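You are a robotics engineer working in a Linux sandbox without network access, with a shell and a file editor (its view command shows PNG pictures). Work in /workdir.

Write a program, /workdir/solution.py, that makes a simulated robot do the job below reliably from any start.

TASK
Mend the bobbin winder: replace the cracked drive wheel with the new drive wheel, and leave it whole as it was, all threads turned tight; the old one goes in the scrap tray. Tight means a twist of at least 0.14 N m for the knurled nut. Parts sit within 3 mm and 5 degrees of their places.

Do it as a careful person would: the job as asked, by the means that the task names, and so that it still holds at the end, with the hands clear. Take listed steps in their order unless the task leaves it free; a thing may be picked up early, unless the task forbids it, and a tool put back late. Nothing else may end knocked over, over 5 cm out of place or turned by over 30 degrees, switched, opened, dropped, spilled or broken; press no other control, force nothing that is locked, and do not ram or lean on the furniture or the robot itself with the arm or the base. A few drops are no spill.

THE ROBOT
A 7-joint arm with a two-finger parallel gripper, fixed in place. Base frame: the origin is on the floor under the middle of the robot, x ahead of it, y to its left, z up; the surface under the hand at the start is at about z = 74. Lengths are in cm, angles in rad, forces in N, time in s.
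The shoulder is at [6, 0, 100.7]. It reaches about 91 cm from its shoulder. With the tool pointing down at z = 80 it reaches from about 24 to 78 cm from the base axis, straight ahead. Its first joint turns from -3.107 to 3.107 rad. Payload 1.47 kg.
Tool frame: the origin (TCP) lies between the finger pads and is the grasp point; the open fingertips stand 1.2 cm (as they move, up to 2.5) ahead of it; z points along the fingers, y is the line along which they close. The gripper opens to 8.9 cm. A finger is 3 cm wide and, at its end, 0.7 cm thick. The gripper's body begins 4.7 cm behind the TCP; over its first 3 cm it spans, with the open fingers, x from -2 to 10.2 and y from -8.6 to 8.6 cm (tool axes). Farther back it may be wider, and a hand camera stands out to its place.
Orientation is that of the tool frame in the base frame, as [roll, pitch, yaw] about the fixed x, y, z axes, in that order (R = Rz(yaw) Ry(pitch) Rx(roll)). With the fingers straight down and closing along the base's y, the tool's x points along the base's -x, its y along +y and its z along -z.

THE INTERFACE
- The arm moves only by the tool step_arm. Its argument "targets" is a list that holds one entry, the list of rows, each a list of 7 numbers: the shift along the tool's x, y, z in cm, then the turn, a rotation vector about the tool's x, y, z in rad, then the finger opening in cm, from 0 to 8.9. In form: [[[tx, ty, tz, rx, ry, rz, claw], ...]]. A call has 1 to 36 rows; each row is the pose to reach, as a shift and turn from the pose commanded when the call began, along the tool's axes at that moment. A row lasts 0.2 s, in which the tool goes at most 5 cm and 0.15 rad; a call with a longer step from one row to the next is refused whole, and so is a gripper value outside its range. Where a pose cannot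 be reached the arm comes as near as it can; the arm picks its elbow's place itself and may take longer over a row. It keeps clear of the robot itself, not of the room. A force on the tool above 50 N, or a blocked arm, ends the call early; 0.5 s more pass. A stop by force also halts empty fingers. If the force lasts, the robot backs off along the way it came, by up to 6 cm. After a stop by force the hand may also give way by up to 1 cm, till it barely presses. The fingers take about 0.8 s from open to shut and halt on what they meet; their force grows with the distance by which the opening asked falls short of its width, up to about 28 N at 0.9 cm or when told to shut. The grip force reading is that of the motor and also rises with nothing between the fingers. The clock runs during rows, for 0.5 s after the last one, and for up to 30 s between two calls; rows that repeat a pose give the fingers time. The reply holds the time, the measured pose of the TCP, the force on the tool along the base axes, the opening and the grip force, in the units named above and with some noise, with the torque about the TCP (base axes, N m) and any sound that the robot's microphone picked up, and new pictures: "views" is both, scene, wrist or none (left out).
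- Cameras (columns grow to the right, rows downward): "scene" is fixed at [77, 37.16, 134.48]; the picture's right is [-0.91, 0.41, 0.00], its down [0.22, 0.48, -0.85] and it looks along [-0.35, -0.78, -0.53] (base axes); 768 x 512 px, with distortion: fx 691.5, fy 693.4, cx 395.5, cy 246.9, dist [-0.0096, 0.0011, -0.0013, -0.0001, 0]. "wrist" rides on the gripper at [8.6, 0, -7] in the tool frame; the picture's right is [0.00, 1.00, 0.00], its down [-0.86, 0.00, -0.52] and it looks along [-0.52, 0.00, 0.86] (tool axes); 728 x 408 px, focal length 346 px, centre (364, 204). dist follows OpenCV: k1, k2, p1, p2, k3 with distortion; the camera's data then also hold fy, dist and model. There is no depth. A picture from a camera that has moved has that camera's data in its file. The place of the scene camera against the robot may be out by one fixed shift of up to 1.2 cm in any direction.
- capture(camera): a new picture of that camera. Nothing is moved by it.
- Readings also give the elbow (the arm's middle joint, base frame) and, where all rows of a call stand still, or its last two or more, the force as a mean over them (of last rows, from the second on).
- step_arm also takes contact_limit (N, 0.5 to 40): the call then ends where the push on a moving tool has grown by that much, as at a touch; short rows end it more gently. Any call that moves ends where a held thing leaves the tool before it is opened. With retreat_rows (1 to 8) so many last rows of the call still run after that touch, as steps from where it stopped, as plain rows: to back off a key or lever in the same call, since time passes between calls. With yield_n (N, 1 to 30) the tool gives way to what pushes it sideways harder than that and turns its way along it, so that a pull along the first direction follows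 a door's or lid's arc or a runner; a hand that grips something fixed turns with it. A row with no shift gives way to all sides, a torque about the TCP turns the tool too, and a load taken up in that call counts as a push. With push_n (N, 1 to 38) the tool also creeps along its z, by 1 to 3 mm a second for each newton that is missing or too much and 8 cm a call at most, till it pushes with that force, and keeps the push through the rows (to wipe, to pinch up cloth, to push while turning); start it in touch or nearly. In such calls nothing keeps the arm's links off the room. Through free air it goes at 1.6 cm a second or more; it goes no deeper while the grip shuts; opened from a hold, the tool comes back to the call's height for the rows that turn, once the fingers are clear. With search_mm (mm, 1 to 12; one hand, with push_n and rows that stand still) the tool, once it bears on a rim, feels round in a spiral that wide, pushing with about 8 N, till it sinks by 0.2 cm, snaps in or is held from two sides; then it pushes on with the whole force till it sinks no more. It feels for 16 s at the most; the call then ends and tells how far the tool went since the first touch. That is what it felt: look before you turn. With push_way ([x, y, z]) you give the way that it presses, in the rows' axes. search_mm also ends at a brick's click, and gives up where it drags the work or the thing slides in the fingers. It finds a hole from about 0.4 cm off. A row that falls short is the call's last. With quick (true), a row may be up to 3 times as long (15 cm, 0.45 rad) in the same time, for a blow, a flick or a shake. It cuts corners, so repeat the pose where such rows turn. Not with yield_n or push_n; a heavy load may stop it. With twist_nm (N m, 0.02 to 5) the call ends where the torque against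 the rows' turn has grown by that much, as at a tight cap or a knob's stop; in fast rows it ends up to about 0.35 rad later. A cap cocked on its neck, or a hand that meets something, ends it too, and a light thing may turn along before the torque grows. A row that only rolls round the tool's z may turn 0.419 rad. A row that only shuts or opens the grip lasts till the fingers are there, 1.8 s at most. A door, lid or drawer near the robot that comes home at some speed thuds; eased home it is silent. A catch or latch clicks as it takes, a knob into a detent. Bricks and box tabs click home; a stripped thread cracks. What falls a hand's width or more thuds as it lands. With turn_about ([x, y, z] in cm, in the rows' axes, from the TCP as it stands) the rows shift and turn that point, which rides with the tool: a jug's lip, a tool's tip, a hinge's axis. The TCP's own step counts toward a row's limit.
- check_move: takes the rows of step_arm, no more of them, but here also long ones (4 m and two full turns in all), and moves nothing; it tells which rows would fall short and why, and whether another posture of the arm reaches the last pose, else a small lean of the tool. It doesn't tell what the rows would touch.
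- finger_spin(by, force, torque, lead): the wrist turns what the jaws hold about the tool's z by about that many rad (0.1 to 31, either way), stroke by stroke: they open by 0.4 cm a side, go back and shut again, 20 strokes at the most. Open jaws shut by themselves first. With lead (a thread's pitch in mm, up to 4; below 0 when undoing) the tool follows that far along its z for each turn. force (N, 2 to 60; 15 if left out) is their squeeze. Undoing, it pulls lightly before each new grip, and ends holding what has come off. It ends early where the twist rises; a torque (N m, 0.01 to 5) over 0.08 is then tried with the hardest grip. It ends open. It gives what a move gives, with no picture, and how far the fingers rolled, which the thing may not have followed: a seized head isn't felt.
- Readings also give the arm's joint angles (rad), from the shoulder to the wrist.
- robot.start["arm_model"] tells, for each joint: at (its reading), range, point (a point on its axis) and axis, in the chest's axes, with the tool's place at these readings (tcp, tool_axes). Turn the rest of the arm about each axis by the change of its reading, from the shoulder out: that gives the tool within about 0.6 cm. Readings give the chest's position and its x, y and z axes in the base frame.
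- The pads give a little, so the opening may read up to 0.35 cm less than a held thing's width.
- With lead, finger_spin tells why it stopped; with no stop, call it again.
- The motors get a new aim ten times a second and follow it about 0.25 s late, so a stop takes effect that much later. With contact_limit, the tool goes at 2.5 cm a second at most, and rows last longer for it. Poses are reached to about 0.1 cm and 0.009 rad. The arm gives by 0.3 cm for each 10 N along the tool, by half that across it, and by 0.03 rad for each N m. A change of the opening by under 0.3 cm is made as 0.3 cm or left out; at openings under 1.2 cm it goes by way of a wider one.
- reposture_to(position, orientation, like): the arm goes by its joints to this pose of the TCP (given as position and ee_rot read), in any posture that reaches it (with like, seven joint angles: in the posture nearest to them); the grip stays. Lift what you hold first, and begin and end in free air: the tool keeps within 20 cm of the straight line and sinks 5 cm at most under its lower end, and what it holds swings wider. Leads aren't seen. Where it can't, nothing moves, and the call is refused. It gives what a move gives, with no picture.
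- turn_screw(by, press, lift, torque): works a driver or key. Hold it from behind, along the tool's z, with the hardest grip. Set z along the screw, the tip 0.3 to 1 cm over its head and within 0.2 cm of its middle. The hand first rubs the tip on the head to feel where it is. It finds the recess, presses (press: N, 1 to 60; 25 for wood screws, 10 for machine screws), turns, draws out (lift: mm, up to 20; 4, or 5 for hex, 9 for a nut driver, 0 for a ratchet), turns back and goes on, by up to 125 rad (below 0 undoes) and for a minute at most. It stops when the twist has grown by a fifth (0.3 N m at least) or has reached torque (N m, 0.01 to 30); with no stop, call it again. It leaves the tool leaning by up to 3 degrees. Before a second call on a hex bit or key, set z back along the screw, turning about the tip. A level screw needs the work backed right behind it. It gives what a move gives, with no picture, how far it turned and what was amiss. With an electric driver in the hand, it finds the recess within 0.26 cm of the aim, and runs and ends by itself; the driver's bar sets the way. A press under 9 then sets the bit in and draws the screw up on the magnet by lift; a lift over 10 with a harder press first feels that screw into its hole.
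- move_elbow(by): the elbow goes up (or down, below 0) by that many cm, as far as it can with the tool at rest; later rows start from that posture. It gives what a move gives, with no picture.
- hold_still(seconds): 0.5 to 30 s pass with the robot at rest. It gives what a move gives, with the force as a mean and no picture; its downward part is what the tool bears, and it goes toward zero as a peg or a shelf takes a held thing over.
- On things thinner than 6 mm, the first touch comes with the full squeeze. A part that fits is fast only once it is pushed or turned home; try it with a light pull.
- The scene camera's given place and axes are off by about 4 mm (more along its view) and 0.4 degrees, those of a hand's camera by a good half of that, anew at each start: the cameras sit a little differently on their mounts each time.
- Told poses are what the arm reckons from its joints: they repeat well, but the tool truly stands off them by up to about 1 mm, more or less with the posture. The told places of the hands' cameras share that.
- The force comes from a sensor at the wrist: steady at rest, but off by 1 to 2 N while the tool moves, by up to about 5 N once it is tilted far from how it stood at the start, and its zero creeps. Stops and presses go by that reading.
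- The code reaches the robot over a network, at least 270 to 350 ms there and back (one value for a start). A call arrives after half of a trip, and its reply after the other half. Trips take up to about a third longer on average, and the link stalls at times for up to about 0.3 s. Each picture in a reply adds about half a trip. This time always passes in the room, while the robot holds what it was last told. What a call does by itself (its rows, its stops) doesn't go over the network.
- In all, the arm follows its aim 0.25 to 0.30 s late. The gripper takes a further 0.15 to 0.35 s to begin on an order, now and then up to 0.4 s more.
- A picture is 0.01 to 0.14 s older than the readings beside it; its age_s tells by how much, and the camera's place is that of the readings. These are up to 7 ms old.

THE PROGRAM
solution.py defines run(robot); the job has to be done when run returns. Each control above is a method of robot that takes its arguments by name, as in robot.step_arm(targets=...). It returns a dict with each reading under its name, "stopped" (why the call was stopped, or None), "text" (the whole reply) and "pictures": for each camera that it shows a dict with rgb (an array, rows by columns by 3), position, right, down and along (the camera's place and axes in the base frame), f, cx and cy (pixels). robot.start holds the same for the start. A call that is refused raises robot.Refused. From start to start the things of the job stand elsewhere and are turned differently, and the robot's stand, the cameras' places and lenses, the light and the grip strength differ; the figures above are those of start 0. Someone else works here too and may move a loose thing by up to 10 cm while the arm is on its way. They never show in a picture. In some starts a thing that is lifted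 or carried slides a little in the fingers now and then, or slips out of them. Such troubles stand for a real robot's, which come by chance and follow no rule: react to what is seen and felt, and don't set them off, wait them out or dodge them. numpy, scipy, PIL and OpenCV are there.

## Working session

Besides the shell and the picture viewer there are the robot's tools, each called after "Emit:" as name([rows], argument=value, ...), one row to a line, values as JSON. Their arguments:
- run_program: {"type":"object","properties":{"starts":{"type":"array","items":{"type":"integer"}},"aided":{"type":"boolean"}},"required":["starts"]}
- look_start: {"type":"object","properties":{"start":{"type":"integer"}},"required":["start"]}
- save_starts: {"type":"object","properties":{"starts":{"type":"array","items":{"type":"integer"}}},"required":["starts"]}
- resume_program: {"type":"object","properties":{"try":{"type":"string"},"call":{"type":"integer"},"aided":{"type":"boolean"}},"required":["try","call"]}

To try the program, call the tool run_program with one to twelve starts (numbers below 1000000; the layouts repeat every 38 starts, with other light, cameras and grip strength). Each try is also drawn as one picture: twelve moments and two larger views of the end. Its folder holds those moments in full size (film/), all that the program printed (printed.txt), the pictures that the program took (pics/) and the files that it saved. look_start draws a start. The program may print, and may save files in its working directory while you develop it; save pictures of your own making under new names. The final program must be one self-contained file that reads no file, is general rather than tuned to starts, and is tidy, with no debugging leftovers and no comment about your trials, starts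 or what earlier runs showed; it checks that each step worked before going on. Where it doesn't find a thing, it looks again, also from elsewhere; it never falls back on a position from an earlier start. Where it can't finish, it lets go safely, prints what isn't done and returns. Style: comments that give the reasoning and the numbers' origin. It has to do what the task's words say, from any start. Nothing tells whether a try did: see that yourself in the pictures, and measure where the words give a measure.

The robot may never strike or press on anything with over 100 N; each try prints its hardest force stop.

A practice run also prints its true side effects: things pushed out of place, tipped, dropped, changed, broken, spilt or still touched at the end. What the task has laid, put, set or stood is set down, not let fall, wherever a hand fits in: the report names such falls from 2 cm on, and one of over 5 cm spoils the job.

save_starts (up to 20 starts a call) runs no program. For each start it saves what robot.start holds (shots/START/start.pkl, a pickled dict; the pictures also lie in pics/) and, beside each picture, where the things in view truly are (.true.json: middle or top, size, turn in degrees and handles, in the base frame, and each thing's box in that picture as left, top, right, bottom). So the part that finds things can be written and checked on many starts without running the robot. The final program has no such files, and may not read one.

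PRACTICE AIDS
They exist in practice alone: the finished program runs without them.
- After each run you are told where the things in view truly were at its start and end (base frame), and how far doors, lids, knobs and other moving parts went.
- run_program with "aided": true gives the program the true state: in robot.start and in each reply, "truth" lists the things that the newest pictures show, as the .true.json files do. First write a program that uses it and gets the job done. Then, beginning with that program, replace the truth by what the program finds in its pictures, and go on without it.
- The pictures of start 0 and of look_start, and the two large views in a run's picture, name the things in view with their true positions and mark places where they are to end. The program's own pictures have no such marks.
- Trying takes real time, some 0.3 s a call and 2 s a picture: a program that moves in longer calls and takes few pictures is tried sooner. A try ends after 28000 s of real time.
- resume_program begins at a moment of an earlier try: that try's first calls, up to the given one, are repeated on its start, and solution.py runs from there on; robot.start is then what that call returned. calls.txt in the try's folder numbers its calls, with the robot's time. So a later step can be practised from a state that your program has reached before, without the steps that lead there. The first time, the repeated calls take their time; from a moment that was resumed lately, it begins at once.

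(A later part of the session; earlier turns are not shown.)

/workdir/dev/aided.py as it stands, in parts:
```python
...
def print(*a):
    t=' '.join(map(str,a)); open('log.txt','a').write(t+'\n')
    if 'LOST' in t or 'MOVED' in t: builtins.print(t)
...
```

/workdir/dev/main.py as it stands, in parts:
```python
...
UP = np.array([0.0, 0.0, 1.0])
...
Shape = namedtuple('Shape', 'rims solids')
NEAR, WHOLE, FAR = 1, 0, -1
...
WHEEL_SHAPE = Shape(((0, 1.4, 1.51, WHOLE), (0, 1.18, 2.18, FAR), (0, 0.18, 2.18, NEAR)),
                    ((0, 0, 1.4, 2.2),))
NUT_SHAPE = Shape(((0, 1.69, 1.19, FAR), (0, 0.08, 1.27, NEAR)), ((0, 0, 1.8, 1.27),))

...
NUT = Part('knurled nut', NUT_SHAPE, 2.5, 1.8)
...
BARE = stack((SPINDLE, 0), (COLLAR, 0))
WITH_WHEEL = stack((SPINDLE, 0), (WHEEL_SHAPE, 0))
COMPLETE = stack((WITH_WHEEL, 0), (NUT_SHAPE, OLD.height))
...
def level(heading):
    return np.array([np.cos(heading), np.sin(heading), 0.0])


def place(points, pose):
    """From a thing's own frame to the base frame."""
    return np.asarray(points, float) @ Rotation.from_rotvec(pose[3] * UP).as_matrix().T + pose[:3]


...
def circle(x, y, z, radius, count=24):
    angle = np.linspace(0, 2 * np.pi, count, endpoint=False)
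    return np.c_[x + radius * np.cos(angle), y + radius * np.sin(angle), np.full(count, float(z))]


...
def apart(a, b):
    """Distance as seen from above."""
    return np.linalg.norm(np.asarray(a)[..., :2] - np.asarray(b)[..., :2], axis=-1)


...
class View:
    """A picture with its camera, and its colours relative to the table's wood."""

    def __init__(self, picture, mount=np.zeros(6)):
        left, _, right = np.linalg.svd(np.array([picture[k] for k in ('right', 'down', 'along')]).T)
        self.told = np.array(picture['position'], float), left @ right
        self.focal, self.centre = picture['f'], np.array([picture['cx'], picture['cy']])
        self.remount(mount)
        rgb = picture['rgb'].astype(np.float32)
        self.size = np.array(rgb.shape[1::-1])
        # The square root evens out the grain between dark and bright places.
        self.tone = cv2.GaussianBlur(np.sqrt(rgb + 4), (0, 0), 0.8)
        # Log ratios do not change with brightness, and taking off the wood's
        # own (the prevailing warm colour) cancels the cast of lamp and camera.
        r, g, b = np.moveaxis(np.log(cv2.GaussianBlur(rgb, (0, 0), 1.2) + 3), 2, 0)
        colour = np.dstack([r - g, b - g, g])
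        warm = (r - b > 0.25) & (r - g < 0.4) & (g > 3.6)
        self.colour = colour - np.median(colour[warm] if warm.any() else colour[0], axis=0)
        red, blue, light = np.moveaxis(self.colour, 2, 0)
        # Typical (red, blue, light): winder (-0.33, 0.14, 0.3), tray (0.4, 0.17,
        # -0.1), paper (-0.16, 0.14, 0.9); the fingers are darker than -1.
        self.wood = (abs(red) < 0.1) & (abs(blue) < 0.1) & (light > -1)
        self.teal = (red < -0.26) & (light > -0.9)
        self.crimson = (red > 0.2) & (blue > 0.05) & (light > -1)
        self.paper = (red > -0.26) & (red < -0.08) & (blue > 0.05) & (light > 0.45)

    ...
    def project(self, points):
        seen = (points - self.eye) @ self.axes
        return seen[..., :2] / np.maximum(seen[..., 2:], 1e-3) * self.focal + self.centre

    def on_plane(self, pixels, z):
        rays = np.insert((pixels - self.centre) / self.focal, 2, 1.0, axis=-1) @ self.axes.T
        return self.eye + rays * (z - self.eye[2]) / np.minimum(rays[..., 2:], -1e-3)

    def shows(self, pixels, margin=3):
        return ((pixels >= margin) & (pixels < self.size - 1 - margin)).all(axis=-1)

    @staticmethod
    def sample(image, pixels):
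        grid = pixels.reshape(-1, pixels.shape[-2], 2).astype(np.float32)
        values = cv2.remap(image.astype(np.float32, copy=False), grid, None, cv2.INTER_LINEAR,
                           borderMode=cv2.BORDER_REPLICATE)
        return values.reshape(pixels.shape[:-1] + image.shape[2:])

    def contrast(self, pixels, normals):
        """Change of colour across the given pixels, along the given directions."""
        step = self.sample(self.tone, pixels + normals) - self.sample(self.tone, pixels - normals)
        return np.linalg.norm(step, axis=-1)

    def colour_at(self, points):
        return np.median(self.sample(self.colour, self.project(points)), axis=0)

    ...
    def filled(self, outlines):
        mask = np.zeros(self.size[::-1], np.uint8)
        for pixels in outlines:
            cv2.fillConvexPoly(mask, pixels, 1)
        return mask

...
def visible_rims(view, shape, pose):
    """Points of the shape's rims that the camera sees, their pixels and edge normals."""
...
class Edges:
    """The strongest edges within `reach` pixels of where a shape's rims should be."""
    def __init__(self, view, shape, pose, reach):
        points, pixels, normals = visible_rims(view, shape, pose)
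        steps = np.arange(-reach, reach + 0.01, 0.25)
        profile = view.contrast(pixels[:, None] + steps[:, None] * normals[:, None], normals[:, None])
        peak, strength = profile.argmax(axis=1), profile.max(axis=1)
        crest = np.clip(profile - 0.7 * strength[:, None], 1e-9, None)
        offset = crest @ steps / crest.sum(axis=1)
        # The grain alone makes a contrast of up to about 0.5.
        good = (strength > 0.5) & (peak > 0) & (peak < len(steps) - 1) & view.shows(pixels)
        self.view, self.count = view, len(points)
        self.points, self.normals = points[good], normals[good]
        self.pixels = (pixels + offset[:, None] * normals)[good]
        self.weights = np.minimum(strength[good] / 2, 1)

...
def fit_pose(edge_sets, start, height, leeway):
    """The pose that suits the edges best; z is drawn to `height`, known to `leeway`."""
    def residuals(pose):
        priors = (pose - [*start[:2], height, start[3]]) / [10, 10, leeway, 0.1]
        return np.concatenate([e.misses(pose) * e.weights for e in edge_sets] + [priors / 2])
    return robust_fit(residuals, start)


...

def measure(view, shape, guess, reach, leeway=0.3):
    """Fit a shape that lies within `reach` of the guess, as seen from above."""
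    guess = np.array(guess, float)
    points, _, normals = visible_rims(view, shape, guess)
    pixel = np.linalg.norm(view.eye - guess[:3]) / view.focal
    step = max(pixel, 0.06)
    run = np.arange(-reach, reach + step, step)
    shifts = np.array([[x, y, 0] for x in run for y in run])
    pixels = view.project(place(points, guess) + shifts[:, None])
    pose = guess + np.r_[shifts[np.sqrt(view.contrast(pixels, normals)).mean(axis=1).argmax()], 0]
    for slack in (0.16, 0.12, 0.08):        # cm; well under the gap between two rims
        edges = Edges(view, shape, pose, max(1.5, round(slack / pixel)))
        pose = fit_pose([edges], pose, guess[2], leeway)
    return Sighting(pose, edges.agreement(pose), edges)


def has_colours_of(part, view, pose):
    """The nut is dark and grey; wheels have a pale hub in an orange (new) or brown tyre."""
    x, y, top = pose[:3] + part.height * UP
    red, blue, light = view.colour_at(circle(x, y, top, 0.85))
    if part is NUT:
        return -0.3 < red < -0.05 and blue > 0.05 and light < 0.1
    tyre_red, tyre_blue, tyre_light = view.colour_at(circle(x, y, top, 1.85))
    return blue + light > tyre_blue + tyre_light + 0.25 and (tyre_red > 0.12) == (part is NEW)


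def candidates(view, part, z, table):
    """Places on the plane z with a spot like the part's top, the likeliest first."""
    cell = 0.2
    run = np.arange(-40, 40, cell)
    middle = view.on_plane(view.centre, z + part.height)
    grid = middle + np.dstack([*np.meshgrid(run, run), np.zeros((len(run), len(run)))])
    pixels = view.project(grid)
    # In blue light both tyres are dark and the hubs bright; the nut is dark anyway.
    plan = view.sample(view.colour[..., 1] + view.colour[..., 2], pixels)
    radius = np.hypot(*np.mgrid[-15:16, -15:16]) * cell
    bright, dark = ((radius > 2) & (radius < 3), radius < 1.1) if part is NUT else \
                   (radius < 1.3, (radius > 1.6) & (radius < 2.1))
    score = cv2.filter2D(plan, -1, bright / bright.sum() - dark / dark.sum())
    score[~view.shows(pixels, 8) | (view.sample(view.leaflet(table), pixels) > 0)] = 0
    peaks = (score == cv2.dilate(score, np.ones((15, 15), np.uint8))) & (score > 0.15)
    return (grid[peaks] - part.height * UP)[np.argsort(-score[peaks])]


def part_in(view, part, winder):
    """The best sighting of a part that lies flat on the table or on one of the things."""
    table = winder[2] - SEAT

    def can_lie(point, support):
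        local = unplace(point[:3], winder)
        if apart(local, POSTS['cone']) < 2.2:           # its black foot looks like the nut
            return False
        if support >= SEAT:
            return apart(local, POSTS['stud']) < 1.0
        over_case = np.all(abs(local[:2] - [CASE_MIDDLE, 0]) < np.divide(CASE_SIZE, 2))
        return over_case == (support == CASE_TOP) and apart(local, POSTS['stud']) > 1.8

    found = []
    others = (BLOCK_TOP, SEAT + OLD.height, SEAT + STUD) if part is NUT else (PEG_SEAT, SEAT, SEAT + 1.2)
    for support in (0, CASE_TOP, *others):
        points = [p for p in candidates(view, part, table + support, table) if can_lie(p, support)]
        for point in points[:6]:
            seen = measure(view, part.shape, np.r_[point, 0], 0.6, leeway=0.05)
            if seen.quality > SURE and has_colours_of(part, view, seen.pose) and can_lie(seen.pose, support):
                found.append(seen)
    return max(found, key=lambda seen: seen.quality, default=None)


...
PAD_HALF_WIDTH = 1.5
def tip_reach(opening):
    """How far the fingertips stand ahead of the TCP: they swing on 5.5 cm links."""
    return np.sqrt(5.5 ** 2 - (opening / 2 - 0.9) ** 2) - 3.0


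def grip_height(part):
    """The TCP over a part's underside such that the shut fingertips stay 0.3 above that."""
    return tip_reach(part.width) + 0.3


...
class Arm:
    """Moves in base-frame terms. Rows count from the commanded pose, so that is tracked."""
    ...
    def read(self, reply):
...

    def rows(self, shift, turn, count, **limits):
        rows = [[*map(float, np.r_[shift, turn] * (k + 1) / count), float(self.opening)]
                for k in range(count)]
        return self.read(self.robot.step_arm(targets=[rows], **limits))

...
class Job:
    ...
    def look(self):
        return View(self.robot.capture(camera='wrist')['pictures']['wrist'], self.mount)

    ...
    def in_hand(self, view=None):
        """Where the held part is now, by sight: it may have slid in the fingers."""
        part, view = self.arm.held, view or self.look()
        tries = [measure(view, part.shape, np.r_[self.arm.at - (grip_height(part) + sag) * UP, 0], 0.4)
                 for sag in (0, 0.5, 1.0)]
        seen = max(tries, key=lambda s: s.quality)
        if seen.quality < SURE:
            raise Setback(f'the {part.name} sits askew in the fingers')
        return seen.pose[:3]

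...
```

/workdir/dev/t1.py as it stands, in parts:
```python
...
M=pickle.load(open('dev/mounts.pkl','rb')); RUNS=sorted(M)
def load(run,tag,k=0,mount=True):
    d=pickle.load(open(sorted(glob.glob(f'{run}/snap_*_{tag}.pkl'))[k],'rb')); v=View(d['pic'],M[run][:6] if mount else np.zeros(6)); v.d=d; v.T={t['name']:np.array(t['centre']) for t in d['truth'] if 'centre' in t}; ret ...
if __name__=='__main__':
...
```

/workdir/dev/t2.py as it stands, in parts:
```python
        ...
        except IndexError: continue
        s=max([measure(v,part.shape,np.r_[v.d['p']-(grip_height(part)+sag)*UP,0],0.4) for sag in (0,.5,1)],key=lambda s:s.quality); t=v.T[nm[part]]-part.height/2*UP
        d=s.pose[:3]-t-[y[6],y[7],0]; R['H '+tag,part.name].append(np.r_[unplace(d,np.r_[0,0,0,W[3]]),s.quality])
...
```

```bash
cd /workdir; python dev/t2.py 2>&1 | sed 's/array//g; s/np.float64//g'
```

```text
FALSE runs/009_start1 stud86 knurled nut [-19.44  16.86  -5.17] 0.7407407407407407
FALSE runs/009_start24 new_up knurled nut [-34.85  13.55  -5.18] 0.6296296296296297
FALSE runs/009_start7 stud86 knurled nut [-19.69 -18.13  -5.  ] 0.6226415094339622
FALSE runs/009_start8 stud86 knurled nut [-18.95  16.32  -5.21] 0.7169811320754716
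FALSE runs/010_start50 stud86 knurled nut [-19.22  17.45  -5.19] 0.7407407407407407
FALSE runs/010_start54 stud86 knurled nut [-18.66 -16.07  -5.21] 0.6037735849056604
FALSE runs/010_start55 stud86 knurled nut [-19.36 -17.24  -5.18] 0.6415094339622641
FALSE runs/010_start56 stud86 knurled nut [-18.45 -16.29  -5.21] 0.660377358490566
FALSE runs/010_start58 stud86 knurled nut [-18.84  16.53  -6.21] 0.7962962962962963
FALSE runs/010_start72 stud86 knurled nut [-21.1  -18.15  -5.67] 0.660377358490566
FALSE runs/010_start72 new_up knurled nut [-31.65  17.54  -5.21] 0.6792452830188679
('parked', 'knurled nut') 14 miss 11 mean [17.46  3.12  0.69  0.65] sd [0.53 0.12 0.41 0.02] max [18.16  3.29  0.98] minq 0.62
('nut88', 'knurled nut') 14 miss 11 mean [16.3   3.68  0.02  0.64] sd [11.51  2.65  0.02  0.03] max [24.89  5.64  0.05] minq 0.61
('nut80', 'knurled nut') 14 miss 14
('left_tray', 'cracked drive wheel') 14 miss 0 mean [-0.04 -0.02  0.12  0.92] sd [0.06 0.05 0.05 0.02] max [0.15 0.12 0.24] minq 0.87
('new90', 'new drive wheel') 14 miss 0 mean [0.01 0.01 0.06 0.97] sd [0.03 0.05 0.02 0.02] max [0.1  0.11 0.1 ] minq 0.92
('new82', 'new drive wheel') 14 miss 0 mean [-0.   -0.    0.03  0.98] sd [0.03 0.05 0.02 0.02] max [0.05 0.09 0.07] minq 0.94
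('seated', 'new drive wheel') 14 miss 0 mean [-0.01 -0.    0.06  0.94] sd [0.05 0.05 0.03 0.01] max [0.08 0.11 0.11] minq 0.92
('old88', 'cracked drive wheel') 14 miss 0 mean [-0.01 -0.01  0.01  0.9 ] sd [0.02 0.01 0.02 0.02] max [0.05 0.04 0.04] minq 0.87
('end', 'knurled nut') 14 miss 8 mean [19.7   8.54 -7.02  0.69] sd [6.28 6.84 0.45 0.06] max [23.44 23.83  7.59] minq 0.6
('left_tray', 'knurled nut') 14 miss 13 mean [ 10.  -23.   -0.    0.6] sd [0. 0. 0. 0.] max [10. 23.  0.] minq 0.6
('H nut_off', 'knurled nut') 16 miss 0 mean [-0.02  0.01 -0.03  0.94] sd [0.05 0.04 0.04 0.05] max [0.11 0.1  0.1 ] minq 0.83
('H nut_over', 'knurled nut') 16 miss 0 mean [-0.01  0.02 -0.05  0.83] sd [0.17 0.03 0.17 0.14] max [0.43 0.08 0.38] minq 0.54
('H nut_low', 'knurled nut') 14 miss 0 mean [0.05 0.02 0.07 0.9 ] sd [0.14 0.04 0.13 0.04] max [0.5  0.07 0.5 ] minq 0.83
('H nut_grip', 'knurled nut') 14 miss 0 mean [-0.14  0.   -0.1   0.62] sd [0.47 0.04 0.39 0.13] max [0.96 0.09 0.9 ] minq 0.29
('H nut_over2', 'knurled nut') 14 miss 0 mean [-0.07 -0.   -0.12  0.79] sd [0.18 0.04 0.21 0.16] max [0.35 0.11 0.45] minq 0.52
('H nut_touch', 'knurled nut') 14 miss 0 mean [0.11 0.01 0.07 0.79] sd [0.19 0.04 0.13 0.18] max [0.65 0.09 0.39] minq 0.42
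('H old_up', 'cracked drive wheel') 14 miss 0 mean [-0.01 -0.01 -0.02  0.97] sd [0.05 0.04 0.03 0.03] max [0.08 0.08 0.09] minq 0.88
('H new_up', 'new drive wheel') 14 miss 0 mean [-0.01  0.01 -0.02  0.89] sd [0.06 0.03 0.02 0.03] max [0.11 0.06 0.06] minq 0.82
('H new_over', 'new drive wheel') 14 miss 0 mean [-0.04  0.01 -0.02  0.91] sd [0.05 0.04 0.03 0.03] max [0.17 0.11 0.07] minq 0.85
('H new_856', 'new drive wheel') 14 miss 0 mean [-0.03  0.01 -0.02  0.9 ] sd [0.05 0.04 0.03 0.04] max [0.14 0.09 0.1 ] minq 0.82
('H new_in', 'new drive wheel') 14 miss 0 mean [-0.    0.    0.01  0.84] sd [0.04 0.05 0.03 0.05] max [0.08 0.08 0.05] minq 0.76
('W stud86', '') 14 miss 0 mean [-0.    0.   -0.01  0.99] sd [0.01 0.01 0.02 0.02] max [0.03 0.04 0.04] minq 0.92
('W new_over', '') 14 miss 0 mean [-0.01 -0.    0.01  1.  ] sd [0.02 0.02 0.01 0.  ] max [0.05 0.04 0.04] minq 0.99
('W nut_over2', '') 14 miss 0 mean [-0.03  0.    0.06  0.92] sd [0.02 0.04 0.03 0.02] max [0.06 0.09 0.09] minq 0.88
('W seated', '') 14 miss 0 mean [-0.03  0.    0.07  1.  ] sd [0.03 0.03 0.02 0.  ] max [0.07 0.08 0.12] minq 0.99
('W cal0', '') 16 miss 0 mean [0.   0.   0.   0.93] sd [0.01 0.01 0.02 0.02] max [0.01 0.02 0.06] minq 0.88
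('W cal90', '') 16 miss 0 mean [-0.   -0.    0.    0.91] sd [0.01 0.01 0.02 0.02] max [0.04 0.02 0.03] minq 0.88
('W cal180', '') 16 miss 0 mean [0.   0.01 0.   0.88] sd [0.01 0.01 0.02 0.05] max [0.02 0.03 0.05] minq 0.81
('W end', '') 14 miss 0 mean [-0.01  0.01  0.02  0.98] sd [0.04 0.04 0.02 0.01] max [0.07 0.06 0.06] minq 0.96
('lost2', 'knurled nut') 2 miss 1 mean [-0.54 -0.5   0.99  0.85] sd [0. 0. 0. 0.] max [0.54 0.5  0.99] minq 0.85
```

```bash
cd /workdir; cat > dev/t3.py <<'E'
from t1 import *
from PIL import Image
for run in RUNS:
    out=[]
    for tag in ('parked','nut88','nut80','end','lost2'):
        try: v=load(run,tag)
        except IndexError: continue
        t=v.T['knurled nut']; s=measure(v,NUT_SHAPE,np.r_[t-.9*UP,0],.5,.05)
        out.append(f"{tag} {v.colour_at(circle(*t[:2],t[2]+.9,.85))} q{s.quality:.2f}")
    print(run[-3:],*out)
ims=[]
for tag in ('nut88','nut_grip','new_up','overview'):
    v=load(RUNS[3],tag); d=v.d; im=d['pic']['rgb'].copy(); im=np.clip(255*(im/255.)**.5,0,255).astype(np.uint8); w=d['w']/2
    tip=tip_reach(d['w'])
    for sgn in (1,-1):
        pts=np.array([[x,sgn*y,z] for x in (-1.5,1.5) for y,z in ((w,tip),(w+.7,tip),(w,tip-5),(w+2.2,tip-3.3),(w+4,tip-5.5),(w,tip-6.5))])
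        px=v.project(d['p']+pts@d['R'].T); cv2.polylines(im,[cv2.convexHull(px.astype(np.int32))],True,(255,255,0),1)
    ims.append(im)
Image.fromarray(np.vstack([np.hstack(ims[:2]),np.hstack(ims[2:])])).save('/tmp/a.png')
E
python dev/t3.py
```

```text
rt1 parked [-0.18  0.21 -0.61] q0.92 nut88 [-0.19  0.21 -0.63] q0.92 nut80 [-0.18  0.19 -0.67] q0.92 end [-0.18  0.2  -0.69] q0.98
t24 parked [-0.18  0.21 -0.57] q0.90 nut88 [-0.18  0.2  -0.62] q0.90 nut80 [-0.19  0.2  -0.61] q0.88 end [-0.19  0.21 -0.62] q0.98
t30 parked [-0.19  0.2  -0.51] q0.92 nut88 [-0.2   0.21 -0.59] q0.96 nut80 [-0.19  0.2  -0.57] q0.92 end [-0.2   0.22 -0.6 ] q0.98
rt5 parked [-0.19  0.2  -0.68] q0.87 nut88 [-0.19  0.2  -0.68] q0.91 nut80 [-0.18  0.19 -0.77] q0.92 end [-0.19  0.2  -0.79] q0.98
rt7 parked [-0.18  0.2  -0.45] q0.92 nut88 [-0.18  0.19 -0.51] q0.94 nut80 [-0.18  0.19 -0.42] q0.92 end [-0.19  0.21 -0.48] q0.94
rt8 parked [-0.18  0.19 -0.53] q0.91 nut88 [-0.18  0.19 -0.55] q0.89 nut80 [-0.18  0.18 -0.62] q0.94 end [-0.18  0.18 -0.7 ] q0.94
t40 parked [-0.18  0.2  -0.61] q0.89 nut88 [-0.17  0.2  -0.63] q0.89 nut80 [-0.18  0.19 -0.71] q0.94 end [-0.18  0.2  -0.82] q0.96
t42 parked [-0.17  0.19 -0.39] q0.90 nut88 [-0.18  0.19 -0.4 ] q0.94 nut80 [-0.17  0.19 -0.43] q0.96 end [-0.17  0.19 -0.56] q0.94
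t47 lost2 [-0.03  0.06  0.11] q0.00
t50 parked [-0.18  0.2  -0.52] q0.96 nut88 [-0.18  0.19 -0.57] q0.94 nut80 [-0.17  0.2  -0.54] q0.96 end [-0.19  0.2  -0.6 ] q0.92
t54 parked [-0.18  0.2  -0.51] q0.92 nut88 [-0.18  0.19 -0.52] q0.92 nut80 [-0.18  0.19 -0.59] q0.92 end [-0.19  0.2  -0.63] q0.98
t55 parked [-0.18  0.2  -0.73] q0.94 nut88 [-0.18  0.2  -0.79] q0.94 nut80 [-0.18  0.2  -0.8 ] q0.91 end [-0.2   0.21 -0.95] q0.98
t56 parked [-0.18  0.2  -0.52] q0.94 nut88 [-0.18  0.2  -0.58] q1.00 nut80 [-0.18  0.19 -0.59] q0.96 end [-0.19  0.2  -0.67] q0.98
t58 parked [-0.18  0.21 -0.68] q0.92 nut88 [-0.19  0.2  -0.73] q0.96 nut80 [-0.18  0.2  -0.77] q0.94 end [-0.2   0.22 -0.87] q0.96
t72 parked [-0.18  0.2  -0.44] q0.92 nut88 [-0.18  0.2  -0.5 ] q0.94 nut80 [-0.17  0.2  -0.42] q0.92 end [-0.18  0.2  -0.44] q0.96
t74 lost2 [-0.18  0.21 -0.19] q0.98
```

View /tmp/a.png

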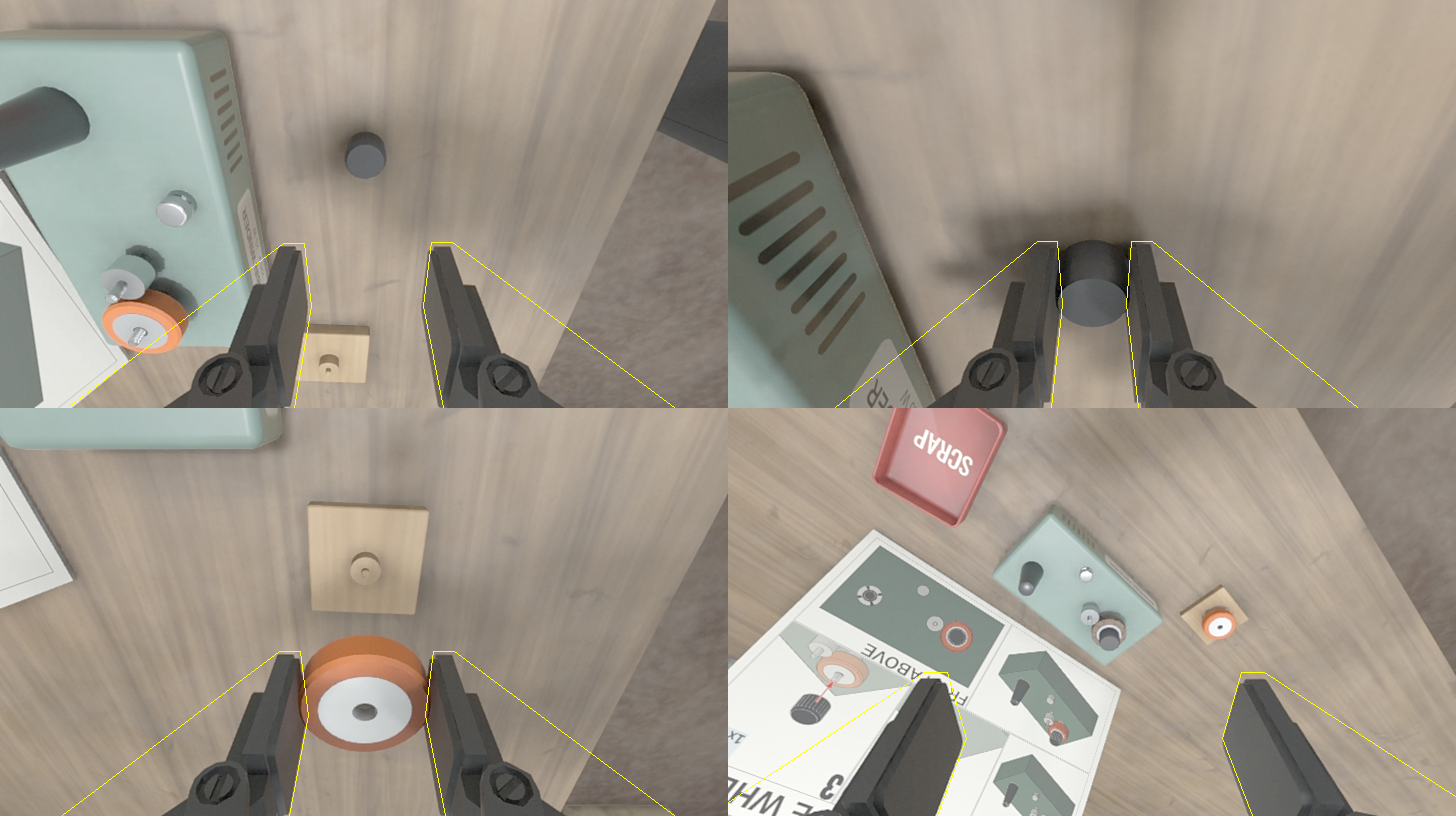

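```bash
cd /workdir; python - <<'E'
s=open('dev/main.py').read()
s=s.replace("NUT_SHAPE = Shape(((0, 1.69, 1.19, FAR), (0, 0.08, 1.27, NEAR)), ((0, 0, 1.8, 1.27),))","""NUT_SHAPE = Shape(((0, 1.82, 1.12, NEAR), (0, 1.69, 1.19, FAR), (0, 0.08, 1.27, NEAR)),
                  ((0, 0, 1.8, 1.27),))""")
s=s.replace("def __init__(self, picture, mount=np.zeros(6)):","def __init__(self, picture, mount=np.zeros(6), fingers=()):")
s=s.replace("""        self.size = np.array(rgb.shape[1::-1])
""","""        self.size = np.array(rgb.shape[1::-1])
        self.fingers = self.filled(cv2.convexHull(self.project(f).astype(np.int32)) for f in fingers)
""")
s=s.replace("""        return ((pixels >= margin) & (pixels < self.size - 1 - margin)).all(axis=-1)
""","""        inside = ((pixels >= margin) & (pixels < self.size - 1 - margin)).all(axis=-1)
        return inside & (self.sample(self.fingers, pixels) == 0)
""")
s=s.replace("""        good = (strength > 0.5) & (peak > 0) & (peak < len(steps) - 1) & view.shows(pixels)
        self.view, self.count = view, len(points)
""","""        shown = view.shows(pixels)
        good = shown & (strength > 0.5) & (peak > 0) & (peak < len(steps) - 1)
        # What the fingers hide is not held against a fit, up to a quarter of the rims.
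        self.view, self.count = view, max(shown.sum(), 0.75 * len(points))
""")
s=s.replace('''    # In blue light both tyres are dark and the hubs bright; the nut is dark anyway.
    plan = view.sample(view.colour[..., 1] + view.colour[..., 2], pixels)
    radius = np.hypot(*np.mgrid[-15:16, -15:16]) * cell
    bright, dark = ((radius > 2) & (radius < 3), radius < 1.1) if part is NUT else \\
                   (radius < 1.3, (radius > 1.6) & (radius < 2.1))
''','''    _, blue, plan = np.moveaxis(view.sample(view.colour, pixels), 2, 0)
    radius = np.hypot(*np.mgrid[-15:16, -15:16]) * cell
    if part is NUT:
        bright, dark = (radius > 2) & (radius < 3), radius < 1.1
    else:                                   # in blue light both tyres are dark, the hubs bright
        plan, bright, dark = plan + blue, radius < 1.3, (radius > 1.6) & (radius < 2.1)
''')
s=s.replace('''def measure(view, shape, guess, reach, leeway=0.3):
    """Fit a shape that lies within `reach` of the guess, as seen from above."""
    guess = np.array(guess, float)
    points, _, normals = visible_rims(view, shape, guess)
    pixel = np.linalg.norm(view.eye - guess[:3]) / view.focal
    step = max(pixel, 0.06)
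    run = np.arange(-reach, reach + step, step)
    shifts = np.array([[x, y, 0] for x in run for y in run])
    pixels = view.project(place(points, guess) + shifts[:, None])
    pose = guess + np.r_[shifts[np.sqrt(view.contrast(pixels, normals)).mean(axis=1).argmax()], 0]
    for slack in (0.16, 0.12, 0.08):        # cm; well under the gap between two rims
        edges = Edges(view, shape, pose, max(1.5, round(slack / pixel)))
        pose = fit_pose([edges], pose, guess[2], leeway)
''','''def measure(view, shape, guess, reach, leeway=0.3, ways=np.eye(3)[:2]):
    """Fit a shape that lies within `reach` of the guess along two ways (level, unless given)."""
    points, _, normals = visible_rims(view, shape, guess)
    pixel = np.linalg.norm(view.eye - guess[:3]) / view.focal
    step = max(pixel, 0.05)
    run = np.arange(-reach, reach + step, step)
    shifts = np.array([[a, b] for a in run for b in run]) @ ways
    pixels = view.project(place(points, guess) + shifts[:, None])
    # The root keeps a few strong edges from outvoting a complete outline.
    fits = (np.sqrt(view.contrast(pixels, normals)) * view.shows(pixels)).mean(axis=1)
    pose = guess + np.r_[shifts[fits.argmax()], 0]
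    height = pose[2]
    for slack in (0.14, 0.1, 0.07):         # cm; well under the gap between two rims
        edges = Edges(view, shape, pose, max(1.5, round(slack / pixel)))
        pose = fit_pose([edges], pose, height, leeway)
''')
s=s.replace('''        tries = [measure(view, part.shape, np.r_[self.arm.at - (grip_height(part) + sag) * UP, 0], 0.4)
                 for sag in (0, 0.5, 1.0)]
        seen = max(tries, key=lambda s: s.quality)
''','''        guess = np.r_[self.arm.at - grip_height(part) * UP, 0]
        seen = measure(view, part.shape, guess, 1.2, ways=np.array([level(self.arm.yaw), UP]))
''')
s=s.replace('''        return View(self.robot.capture(camera='wrist')['pictures']['wrist'], self.mount)''','''        picture = self.robot.capture(camera='wrist')['pictures']['wrist']
        return View(picture, self.mount, self.arm.fingers())''')
s=s.replace('''    def rows(self, shift''','''    def fingers(self):
        """Corners of the two fingers, which widen toward their knuckles."""
        half, tip = self.width / 2, tip_reach(self.width)
        outline = [(0, 0), (0.7, 0), (1.5, 3.3), (3.2, 5.5), (0, 6.5)]
        corners = np.array([[x, half + out, tip - back] for out, back in outline
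                            for x in (-PAD_HALF_WIDTH, PAD_HALF_WIDTH)])
        return [self.at + (corners * [1, side, 1]) @ self.axes.T for side in (1, -1)]

    def rows(self, shift''')
s=s.replace("return -0.3 < red < -0.05 and blue > 0.05 and light < 0.1","return -0.27 < red < -0.1 and blue > 0.12 and light < 0.1")
open('dev/main.py','w').write(s)
s=open('dev/t1.py').read()
s=s.replace("v=View(d['pic'],M[run][:6] if mount else np.zeros(6));","a=Arm.__new__(Arm); a.at,a.axes,a.width=d['p'],d['R'],d['w']; v=View(d['pic'],M[run][:6] if mount else np.zeros(6),a.fingers());")
open('dev/t1.py','w').write(s)
s=open('dev/t2.py').read()
s=s.replace("s=max([measure(v,part.shape,np.r_[v.d['p']-(grip_height(part)+sag)*UP,0],0.4) for sag in (0,.5,1)],key=lambda s:s.quality)","s=measure(v,part.shape,np.r_[v.d['p']-grip_height(part)*UP,0],1.2,ways=np.array([v.d['R'][:,0],UP]))")
open('dev/t2.py','w').write(s)
E
python dev/t2.py 2>&1 | sed 's/array//g; s/np.float64//g'; python dev/t1.py 2>&1 | sed 's/array//g; s/np.float64//g' | cut -c1-200 | tail -8
```

```text
FALSE runs/009_start8 stud86 knurled nut [-7.   23.09 -6.23] 0.631578947368421
('parked', 'knurled nut') 14 miss 14
('nut88', 'knurled nut') 14 miss 8 mean [-0.1  -0.09  0.34  0.85] sd [0.15 0.15 0.46 0.1 ] max [0.33 0.34 0.99] minq 0.69
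('nut80', 'knurled nut') 14 miss 14
('left_tray', 'cracked drive wheel') 14 miss 0 mean [-0.04 -0.03  0.12  0.92] sd [0.06 0.05 0.05 0.03] max [0.15 0.12 0.24] minq 0.86
('new90', 'new drive wheel') 14 miss 0 mean [0.01 0.01 0.06 0.97] sd [0.03 0.05 0.02 0.02] max [0.1  0.11 0.1 ] minq 0.92
('new82', 'new drive wheel') 14 miss 0 mean [-0.   -0.    0.03  0.98] sd [0.03 0.05 0.02 0.02] max [0.05 0.09 0.07] minq 0.93
('seated', 'new drive wheel') 14 miss 0 mean [-0.01 -0.    0.06  0.94] sd [0.05 0.05 0.03 0.01] max [0.08 0.11 0.11] minq 0.92
('old88', 'cracked drive wheel') 14 miss 0 mean [-0.01 -0.01  0.01  0.91] sd [0.02 0.02 0.02 0.02] max [0.05 0.04 0.03] minq 0.88
('end', 'knurled nut') 14 miss 14
('left_tray', 'knurled nut') 14 miss 14
('H nut_off', 'knurled nut') 16 miss 0 mean [-0.01 -0.06  0.04  0.85] sd [0.06 0.14 0.14 0.19] max [0.11 0.43 0.4 ] minq 0.14
('H nut_over', 'knurled nut') 16 miss 0 mean [0.05 0.01 0.03 0.93] sd [0.08 0.04 0.12 0.04] max [0.3  0.06 0.32] minq 0.82
('H nut_low', 'knurled nut') 14 miss 0 mean [0.06 0.01 0.07 0.96] sd [0.06 0.05 0.08 0.03] max [0.15 0.08 0.25] minq 0.88
('H nut_grip', 'knurled nut') 14 miss 0 mean [0.07 0.   0.06 0.86] sd [0.05 0.04 0.04 0.03] max [0.18 0.09 0.15] minq 0.83
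('H nut_over2', 'knurled nut') 14 miss 0 mean [-0.   -0.   -0.01  0.95] sd [0.06 0.05 0.04 0.02] max [0.12 0.12 0.08] minq 0.88
('H nut_touch', 'knurled nut') 14 miss 0 mean [0.02 0.01 0.05 0.94] sd [0.04 0.04 0.05 0.03] max [0.09 0.1  0.15] minq 0.85
('H old_up', 'cracked drive wheel') 14 miss 0 mean [-0.   -0.01 -0.02  0.98] sd [0.05 0.04 0.03 0.02] max [0.09 0.08 0.09] minq 0.93
('H new_up', 'new drive wheel') 14 miss 0 mean [-0.    0.01 -0.    0.95] sd [0.06 0.03 0.02 0.05] max [0.11 0.06 0.05] minq 0.79
('H new_over', 'new drive wheel') 14 miss 0 mean [-0.03  0.01 -0.01  0.97] sd [0.05 0.04 0.03 0.02] max [0.16 0.11 0.06] minq 0.92
('H new_856', 'new drive wheel') 14 miss 0 mean [-0.02  0.01 -0.01  0.95] sd [0.05 0.04 0.03 0.04] max [0.13 0.09 0.09] minq 0.85
('H new_in', 'new drive wheel') 14 miss 0 mean [0.01 0.   0.02 0.89] sd [0.05 0.05 0.03 0.05] max [0.08 0.08 0.06] minq 0.82
('W stud86', '') 14 miss 0 mean [-0.    0.   -0.01  0.99] sd [0.01 0.01 0.02 0.02] max [0.03 0.04 0.04] minq 0.92
('W new_over', '') 14 miss 0 mean [-0.01 -0.    0.01  1.  ] sd [0.02 0.02 0.01 0.  ] max [0.05 0.04 0.04] minq 0.99
('W nut_over2', '') 14 miss 0 mean [-0.03  0.    0.06  0.92] sd [0.02 0.04 0.03 0.02] max [0.06 0.09 0.09] minq 0.88
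('W seated', '') 14 miss 0 mean [-0.03  0.    0.07  1.  ] sd [0.03 0.03 0.02 0.  ] max [0.07 0.08 0.12] minq 0.99
('W cal0', '') 16 miss 0 mean [0.   0.   0.01 0.95] sd [0.01 0.01 0.02 0.02] max [0.01 0.02 0.05] minq 0.91
('W cal90', '') 16 miss 0 mean [-0.   -0.    0.    0.89] sd [0.01 0.01 0.02 0.03] max [0.04 0.02 0.03] minq 0.85
('W cal180', '') 16 miss 0 mean [0.   0.01 0.01 0.82] sd [0.01 0.01 0.02 0.05] max [0.02 0.03 0.05] minq 0.73
('W end', '') 14 miss 0 mean [-0.01  0.01  0.02  0.97] sd [0.04 0.04 0.02 0.02] max [0.07 0.06 0.06] minq 0.93
('lost2', 'knurled nut') 2 miss 2
start47 [-0.33  0.24] [-0.21  0.15  0.13] -135.0 [0.8  0.22] tray [-0.35  0.3 ] True new (([-0.46,  0.12,  0.62]), (0.94)) nut None None 1.0
start50 [-0.05 -0.29] [ 0.18 -0.27  0.03] -135.0 [0.78 0.2 ] tray [ 0.4  -0.06] True new (([-0.09, -0.55,  0.48]), (0.7)) nut None None 1.0
start54 [-0.13  0.34] [-0.02  0.21  0.02] -135.0 [0.86 0.21] tray [-0.08  0.41] True new (([-0.08,  0.21,  0.22]), (0.79)) nut None None 1.0
start55 [-0.29  0.3 ] [-0.1   0.32  0.  ] -135.0 [0.86 0.2 ] tray [-0.05  0.41] True new (([-0.11,  0.15,  0.13]), (0.87)) nut None None 0.9
start56 [-0.39  0.11] [-0.26  0.05  0.05] -135.0 [0.84 0.2 ] tray [-0.27  0.09] True new (([-0.41,  0.07,  0.17]), (0.83)) nut None None 1.1
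start58 [-0.67  0.13] [-0.35  0.11 -0.27] -135.0 [0.87 0.21] tray [0.69 0.6 ] False new (([-0.57,  0.06, -0.26]), (0.79)) nut None None 1.0
start72 [-0.18  0.3 ] [-0.02  0.14  0.  ] -136.0 [0.88 0.19] tray [-0.13  0.52] True new (([-0.01,  0.15,  0.05]), (0.79)) nut None None 1.0
start74 [-0.53 -0.04] [-0.24 -0.09 -0.05] -136.0 [0.89 0.21] tray [0.11 0.1 ] True new (([ 0.45,  0.11, -0.99]), (0.75)) nut None None 1.0
```

```bash
cd /workdir; cat > dev/t4.py <<'E'
from t1 import *
for run in RUNS[:4]:
    for tag in ('parked','nut80','end'):
        v=load(run,tag); t=v.T['knurled nut']-.9*UP
        c=candidates(v,NUT,t[2],74); k=apart(c,t).argmin(); s=measure(v,NUT_SHAPE,np.r_[c[k],0],.6,.05)
        print(tag,len(c),k,c[k]-t,s.pose[:3]-t,s.quality)
E
python dev/t4.py
```

```text
parked 14 2 [-0.57 -0.89  0.  ] [-0.56 -0.63  0.  ] 0.4266666666666667
nut80 8 0 [-0.91 -1.02  0.  ] [-0.7  -0.79 -0.03] 0.37333333333333335
end 14 0 [-0.67 -0.81  0.  ] [-0.81 -0.85  0.13] 0.4342105263157895
parked 13 1 [-0.64 -1.09  0.  ] [-0.62 -0.83  0.01] 0.4
nut80 8 0 [-0.81 -1.17  0.  ] [-0.76 -0.98 -0.01] 0.32432432432432434
end 12 0 [-0.8  -0.99  0.  ] [-0.72 -0.89 -0.01] 0.48
parked 16 3 [-0.78 -1.06  0.  ] [-0.62 -0.69  0.01] 0.40540540540540543
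nut80 10 0 [-0.87 -0.95  0.  ] [-0.81 -0.86 -0.01] 0.37333333333333335
end 14 0 [-0.81 -0.8   0.  ] [-0.7  -0.81  0.  ] 0.47297297297297297
parked 17 2 [-0.68 -1.08  0.  ] [-0.67 -0.73  0.02] 0.4
nut80 8 0 [-0.93 -1.21  0.  ] [-0.83 -0.89 -0.02] 0.39473684210526316
end 10 0 [-0.67 -0.87  0.  ] [-0.71 -0.87  0.  ] 0.4533333333333333
```

```bash
cd /workdir; python - <<'E'
s=open('dev/main.py').read()
s=s.replace("""    middle = view.on_plane(view.centre, z + part.height)
""","""    height = 0.3 if part is NUT else part.height    # the nut is darkest low on its wall
    middle = view.on_plane(view.centre, z + height)
""")
s=s.replace("return (grid[peaks] - part.height * UP)","return (grid[peaks] - height * UP)")
s=s.replace("np.r_[point, 0], 0.6, leeway=0.05)","np.r_[point, 0], 0.9, leeway=0.05)")
s=s.replace("for point in points[:6]:","for point in points[:8]:")
open('dev/main.py','w').write(s)
E
python dev/t2.py 2>&1 | sed 's/array//g; s/np.float64//g' | grep -v "'W \|'H "
cat > dev/wrap.py <<'E'


# ---- dev wrapper (never part of the final file)
import functools as _ft, pickle as _pk, traceback as _tb
np.set_printoptions(precision=2, suppress=True, linewidth=200)
_S = dict(t=0, truth={}, calls=0, pics=0, depth=0)
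def _log(*a): open('log.txt', 'a').write(f"{_S['calls']:3d} {_S['t']:6.1f} " + '  ' * _S['depth'] + ' '.join(map(str, a)).replace('\n', ' ') + '\n')
def _f(x):
    if isinstance(x, Part): return x.name.split()[0]
    if isinstance(x, Sighting): return f'{x.pose} q{x.quality:.2f}'
    if isinstance(x, View): return 'view'
    if isinstance(x, Shape): return {BARE: 'BARE', WITH_WHEEL: 'WITH_WHEEL', COMPLETE: 'COMPLETE', NUT_SHAPE: 'nut', WHEEL_SHAPE: 'wheel'}.get(x, 'shape')
    if isinstance(x, (float, np.floating)): return f'{x:.2f}'
    if isinstance(x, tuple): return '(' + ', '.join(map(_f, x)) + ')'
    if callable(x): return x.__name__
    return str(x)[:90]
class _R:
    def __init__(s, r): s._r = r; s.start = r.start; s.Refused = r.Refused
    def __getattr__(s, n):
        f = getattr(s._r, n)
        def g(**k):
            rep = f(**k); _S['calls'] += 1; _S['t'] = rep.get('time', _S['t'])
            for x in rep.get('truth') or []:
                if 'centre' in x:
                    o = _S['truth'].get(x['name']); _S['truth'][x['name']] = x
                    if o and x['name'] in ('scrap tray', 'peg block', 'bobbin winder', 'leaflet') and np.linalg.norm(np.subtract(o['centre'], x['centre'])) > .25: _log('MOVED', x['name'], o['centre'], x['centre'])
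            if n == 'capture':
                _S['pics'] += 1; j = _S.get('job')
                if j: _pk.dump(dict(cam=k['camera'], at=j.arm.at, axes=j.arm.axes, w=j.arm.width, mount=j.mount, winder=j.winder, truth=dict(_S['truth'])), open(f"meta_{_S['calls']:03d}.pkl", 'wb'))
            elif n != 'step_arm' or rep['stopped'] or 'reach' in rep['text'] or 'sound' in rep['text'] or 'heard' in rep['text']:
                ex = [l for l in rep['text'].split('\n') if l and not l.startswith(('time', 'position', 'ee_rot', 'contact_force', 'ft_torque', 'grip_width', 'finger_force', 'joint', 'elbow', 'chest', 'mean', 'stopped', 'strokes'))]
                _log('>', n, rep['position'], 'w', rep['grip_width'], 'F', rep['contact_force'], 'Tz', rep['ft_torque'][2], (rep['stopped'] or '')[:110].replace('the force on the tool changed', 'touch'), *ex)
            return rep
        return g
def _trace(owner, name, skip=1, enter=False):
    f = getattr(owner, name) if owner else globals()[name]
    @_ft.wraps(f)
    def g(*a, **k):
        if enter: _log(name, *map(_f, a[skip:])); _S['depth'] += 1
        try: r = f(*a, **k)
        finally:
            if enter: _S['depth'] -= 1
        if r is not None and not isinstance(r, View) and not (name == 'measure' and _S.get('quiet')): _log(name, *([] if enter else map(_f, a[skip:skip + 1])), '=', _f(r), *_truth(name, a))
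        return r
    if owner: setattr(owner, name, g)
    else: globals()[name] = g
def _truth(name, a):
    p = a[1] if name in ('spot', 'find') else _S['job'].arm.held if name == 'in_hand' else None
    x = p and _S['truth'].get(p.name)
    return ('  true', np.array(x['centre']) - p.height / 2 * UP, 'tilt', x['tilt']) if x else ()
_pi = part_in
def part_in(*a):
    _S['quiet'] = True
    try: r = _pi(*a)
    finally: _S['quiet'] = False
    _log('part_in', _f(a[1]), _f(r)); return r
for _n in ('measure',): _trace(None, _n)
for _n in ('case_in', 'tray_in', 'fit_mount'): _trace(None, _n, 9)
for _n in ('in_hand', 'feel_nut_top', 'roomiest'): _trace(Job, _n, 9)
for _n in ('retry', 'find', 'pick', 'park', 'set_down', 'line_up', 'overview', 'free_hand', 'hover_over_tray', 'sight_winder'): _trace(Job, _n, 1, True)
_init = Job.__init__
def _i(s, r): _init(s, r); _S['job'] = s
Job.__init__ = _i
_print = print
def print(*a): _log('PRINT', *a); _print(f"[{_S['calls']}]", *a)
_run = run
def run(robot):
    try: _run(_R(robot))
    except Exception: _log(_tb.format_exc()); raise
E
cat > dev/mk.sh <<'E'
#!/bin/bash
cd /workdir; cat dev/main.py dev/wrap.py $1 > solution.py; python -m pyflakes dev/main.py 2>/dev/null; python -c "import solution"
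E
chmod +x dev/mk.sh; dev/mk.sh
```

```text
('parked', 'knurled nut') 14 miss 0 mean [-0.    0.02  0.01  0.94] sd [0.04 0.04 0.02 0.02] max [0.09 0.09 0.05] minq 0.91
('nut88', 'knurled nut') 14 miss 0 mean [0.   0.03 0.02 0.94] sd [0.03 0.04 0.04 0.02] max [0.06 0.11 0.13] minq 0.91
('nut80', 'knurled nut') 14 miss 0 mean [-0.09 -0.09  0.17  0.93] sd [0.09 0.1  0.18 0.02] max [0.29 0.26 0.51] minq 0.87
('left_tray', 'cracked drive wheel') 14 miss 0 mean [-0.04 -0.03  0.12  0.92] sd [0.06 0.05 0.05 0.03] max [0.15 0.12 0.24] minq 0.86
('new90', 'new drive wheel') 14 miss 0 mean [0.01 0.01 0.06 0.97] sd [0.03 0.05 0.02 0.02] max [0.1  0.11 0.1 ] minq 0.91
('new82', 'new drive wheel') 14 miss 0 mean [-0.   -0.    0.03  0.98] sd [0.03 0.05 0.02 0.02] max [0.05 0.09 0.07] minq 0.93
('seated', 'new drive wheel') 14 miss 0 mean [-0.01 -0.    0.06  0.94] sd [0.05 0.05 0.03 0.01] max [0.09 0.11 0.11] minq 0.92
('old88', 'cracked drive wheel') 14 miss 0 mean [-0.01 -0.01  0.01  0.91] sd [0.02 0.02 0.02 0.02] max [0.05 0.04 0.03] minq 0.88
('end', 'knurled nut') 14 miss 0 mean [ 0.02  0.   -0.    0.93] sd [0.04 0.04 0.03 0.04] max [0.08 0.1  0.07] minq 0.81
('left_tray', 'knurled nut') 14 miss 10 mean [  7.18 -12.07   1.51   0.65] sd [ 7.59 15.72  2.07  0.06] max [17.71 38.39  5.  ] minq 0.61
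('lost2', 'knurled nut') 2 miss 1 mean [-0.08 -0.03 -0.01  0.95] sd [0. 0. 0. 0.] max [0.08 0.03 0.01] minq 0.95
```

Emit:
run_program(starts=[40], aided=true)

```text
start 40: the program crashed; ended at 266 s after 75 calls; force stops 0; side effects: winder worn is still touched; picture: runs/011_start40/film.png
truly, at the start (base frame, cm): new drive wheel middle [51.7, -18.2, 76.8], turned -50.0 degrees; knurled nut middle [53.4, -32.2, 82.5], turned -135.0 degrees; cracked drive wheel middle [53.4, -32.2, 80.9], turned -135.0 degrees; winder scrap top [35.4, -53.2, 74.4], turned -141.0 degrees; scrap tray middle [35.4, -53.2, 75.5], turned -141.0 degrees
truly, at the end (base frame, cm): new drive wheel middle [51.7, -18.2, 76.8], turned -50.0 degrees; knurled nut middle [40.3, -25.0, 74.9], turned 82.0 degrees; cracked drive wheel middle [43.3, -43.9, 92.1], turned -135.0 degrees; winder scrap top [35.4, -53.2, 74.4], turned -141.0 degrees; bobbin winder middle [49.9, -35.7, 79.0], turned -135.0 degrees; scrap tray middle [35.4, -53.2, 75.5], turned -141.0 degrees; leaflet middle [67.8, -45.3, 87.3], turned -136.0 degrees; peg block middle [51.7, -18.2, 75.3], turned -140.0 degrees
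ution.py", line 495, in move
    raise Setback(stopped or 'the place is out of reach')
<run_path>.Setback: the place is out of reach

During handling of the above exception, another exception occurred:

Traceback (most recent call last):
  File "solution.py", line 842, in free_hand
    self.park()
    ~~~~~~~~~^^
  File "solution.py", line 1016, in g
    try: r = f(*a, **k)
             ~^^^^^^^^^
  File "solution.py", line 830, in park
    self.choose_parking(self.overview(self.winder))
                        ~~~~~~~~~~~~~^^^^^^^^^^^^^
  File "solution.py", line 1016, in g
    try: r = f(*a, **k)
             ~^^^^^^^^^
  File "solution.py", line 594, in overview
    self.arm.to_height(max(self.arm.aim[2], goal[2]))
    ~~~~~~~~~~~~~~~~~~^^^^^^^^^^^^^^^^^^^^^^^^^^^^^^^
  File "solution.py", line 500, in to_height
    return self.move(np.r_[self.aim[:2], z], **how)
           ~~~~~~~~~^^^^^^^^^^^^^^^^^^^^^^^^^^^^^^^
  File "solution.py", line 495, in move
    raise Setback(stopped or 'the place is out of reach')
<run_path>.Setback: the place is out of reach

During handling of the above exception, another exception occurred:

Traceback (most recent call last):
  File "solution.py", line 1044, in run
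    try: _run(_R(robot))
         ~~~~^^^^^^^^^^^
  File "solution.py", line 970, in run
    job.retry(step)
    ~~~~~~~~~^^^^^^
  File "solution.py", line 1016, in g
    try: r = f(*a, **k)
             ~^^^^^^^^^
  File "solution.py", line 558, in retry
    self.free_hand()
    ~~~~~~~~~~~~~~^^
  File "solution.py", line 1016, in g
    try: r = f(*a, **k)
             ~^^^^^^^^^
  File "solution.py", line 848, in free_hand
    self.choose_parking(self.overview(self.winder))
                        ~~~~~~~~~~~~~^^^^^^^^^^^^^
  File "solution.py", line 1016, in g
    try: r = f(*a, **k)
             ~^^^^^^^^^
  File "solution.py", line 594, in overview
    self.arm.to_height(max(self.arm.aim[2], goal[2]))
    ~~~~~~~~~~~~~~~~~~^^^^^^^^^^^^^^^^^^^^^^^^^^^^^^^
  File "solution.py", line 500, in to_height
    return self.move(np.r_[self.aim[:2], z], **how)
           ~~~~~~~~~^^^^^^^^^^^^^^^^^^^^^^^^^^^^^^^
  File "solution.py", line 495, in move
    raise Setback(stopped or 'the place is out of reach')
<run_path>.Setback: the place is out of reach
```

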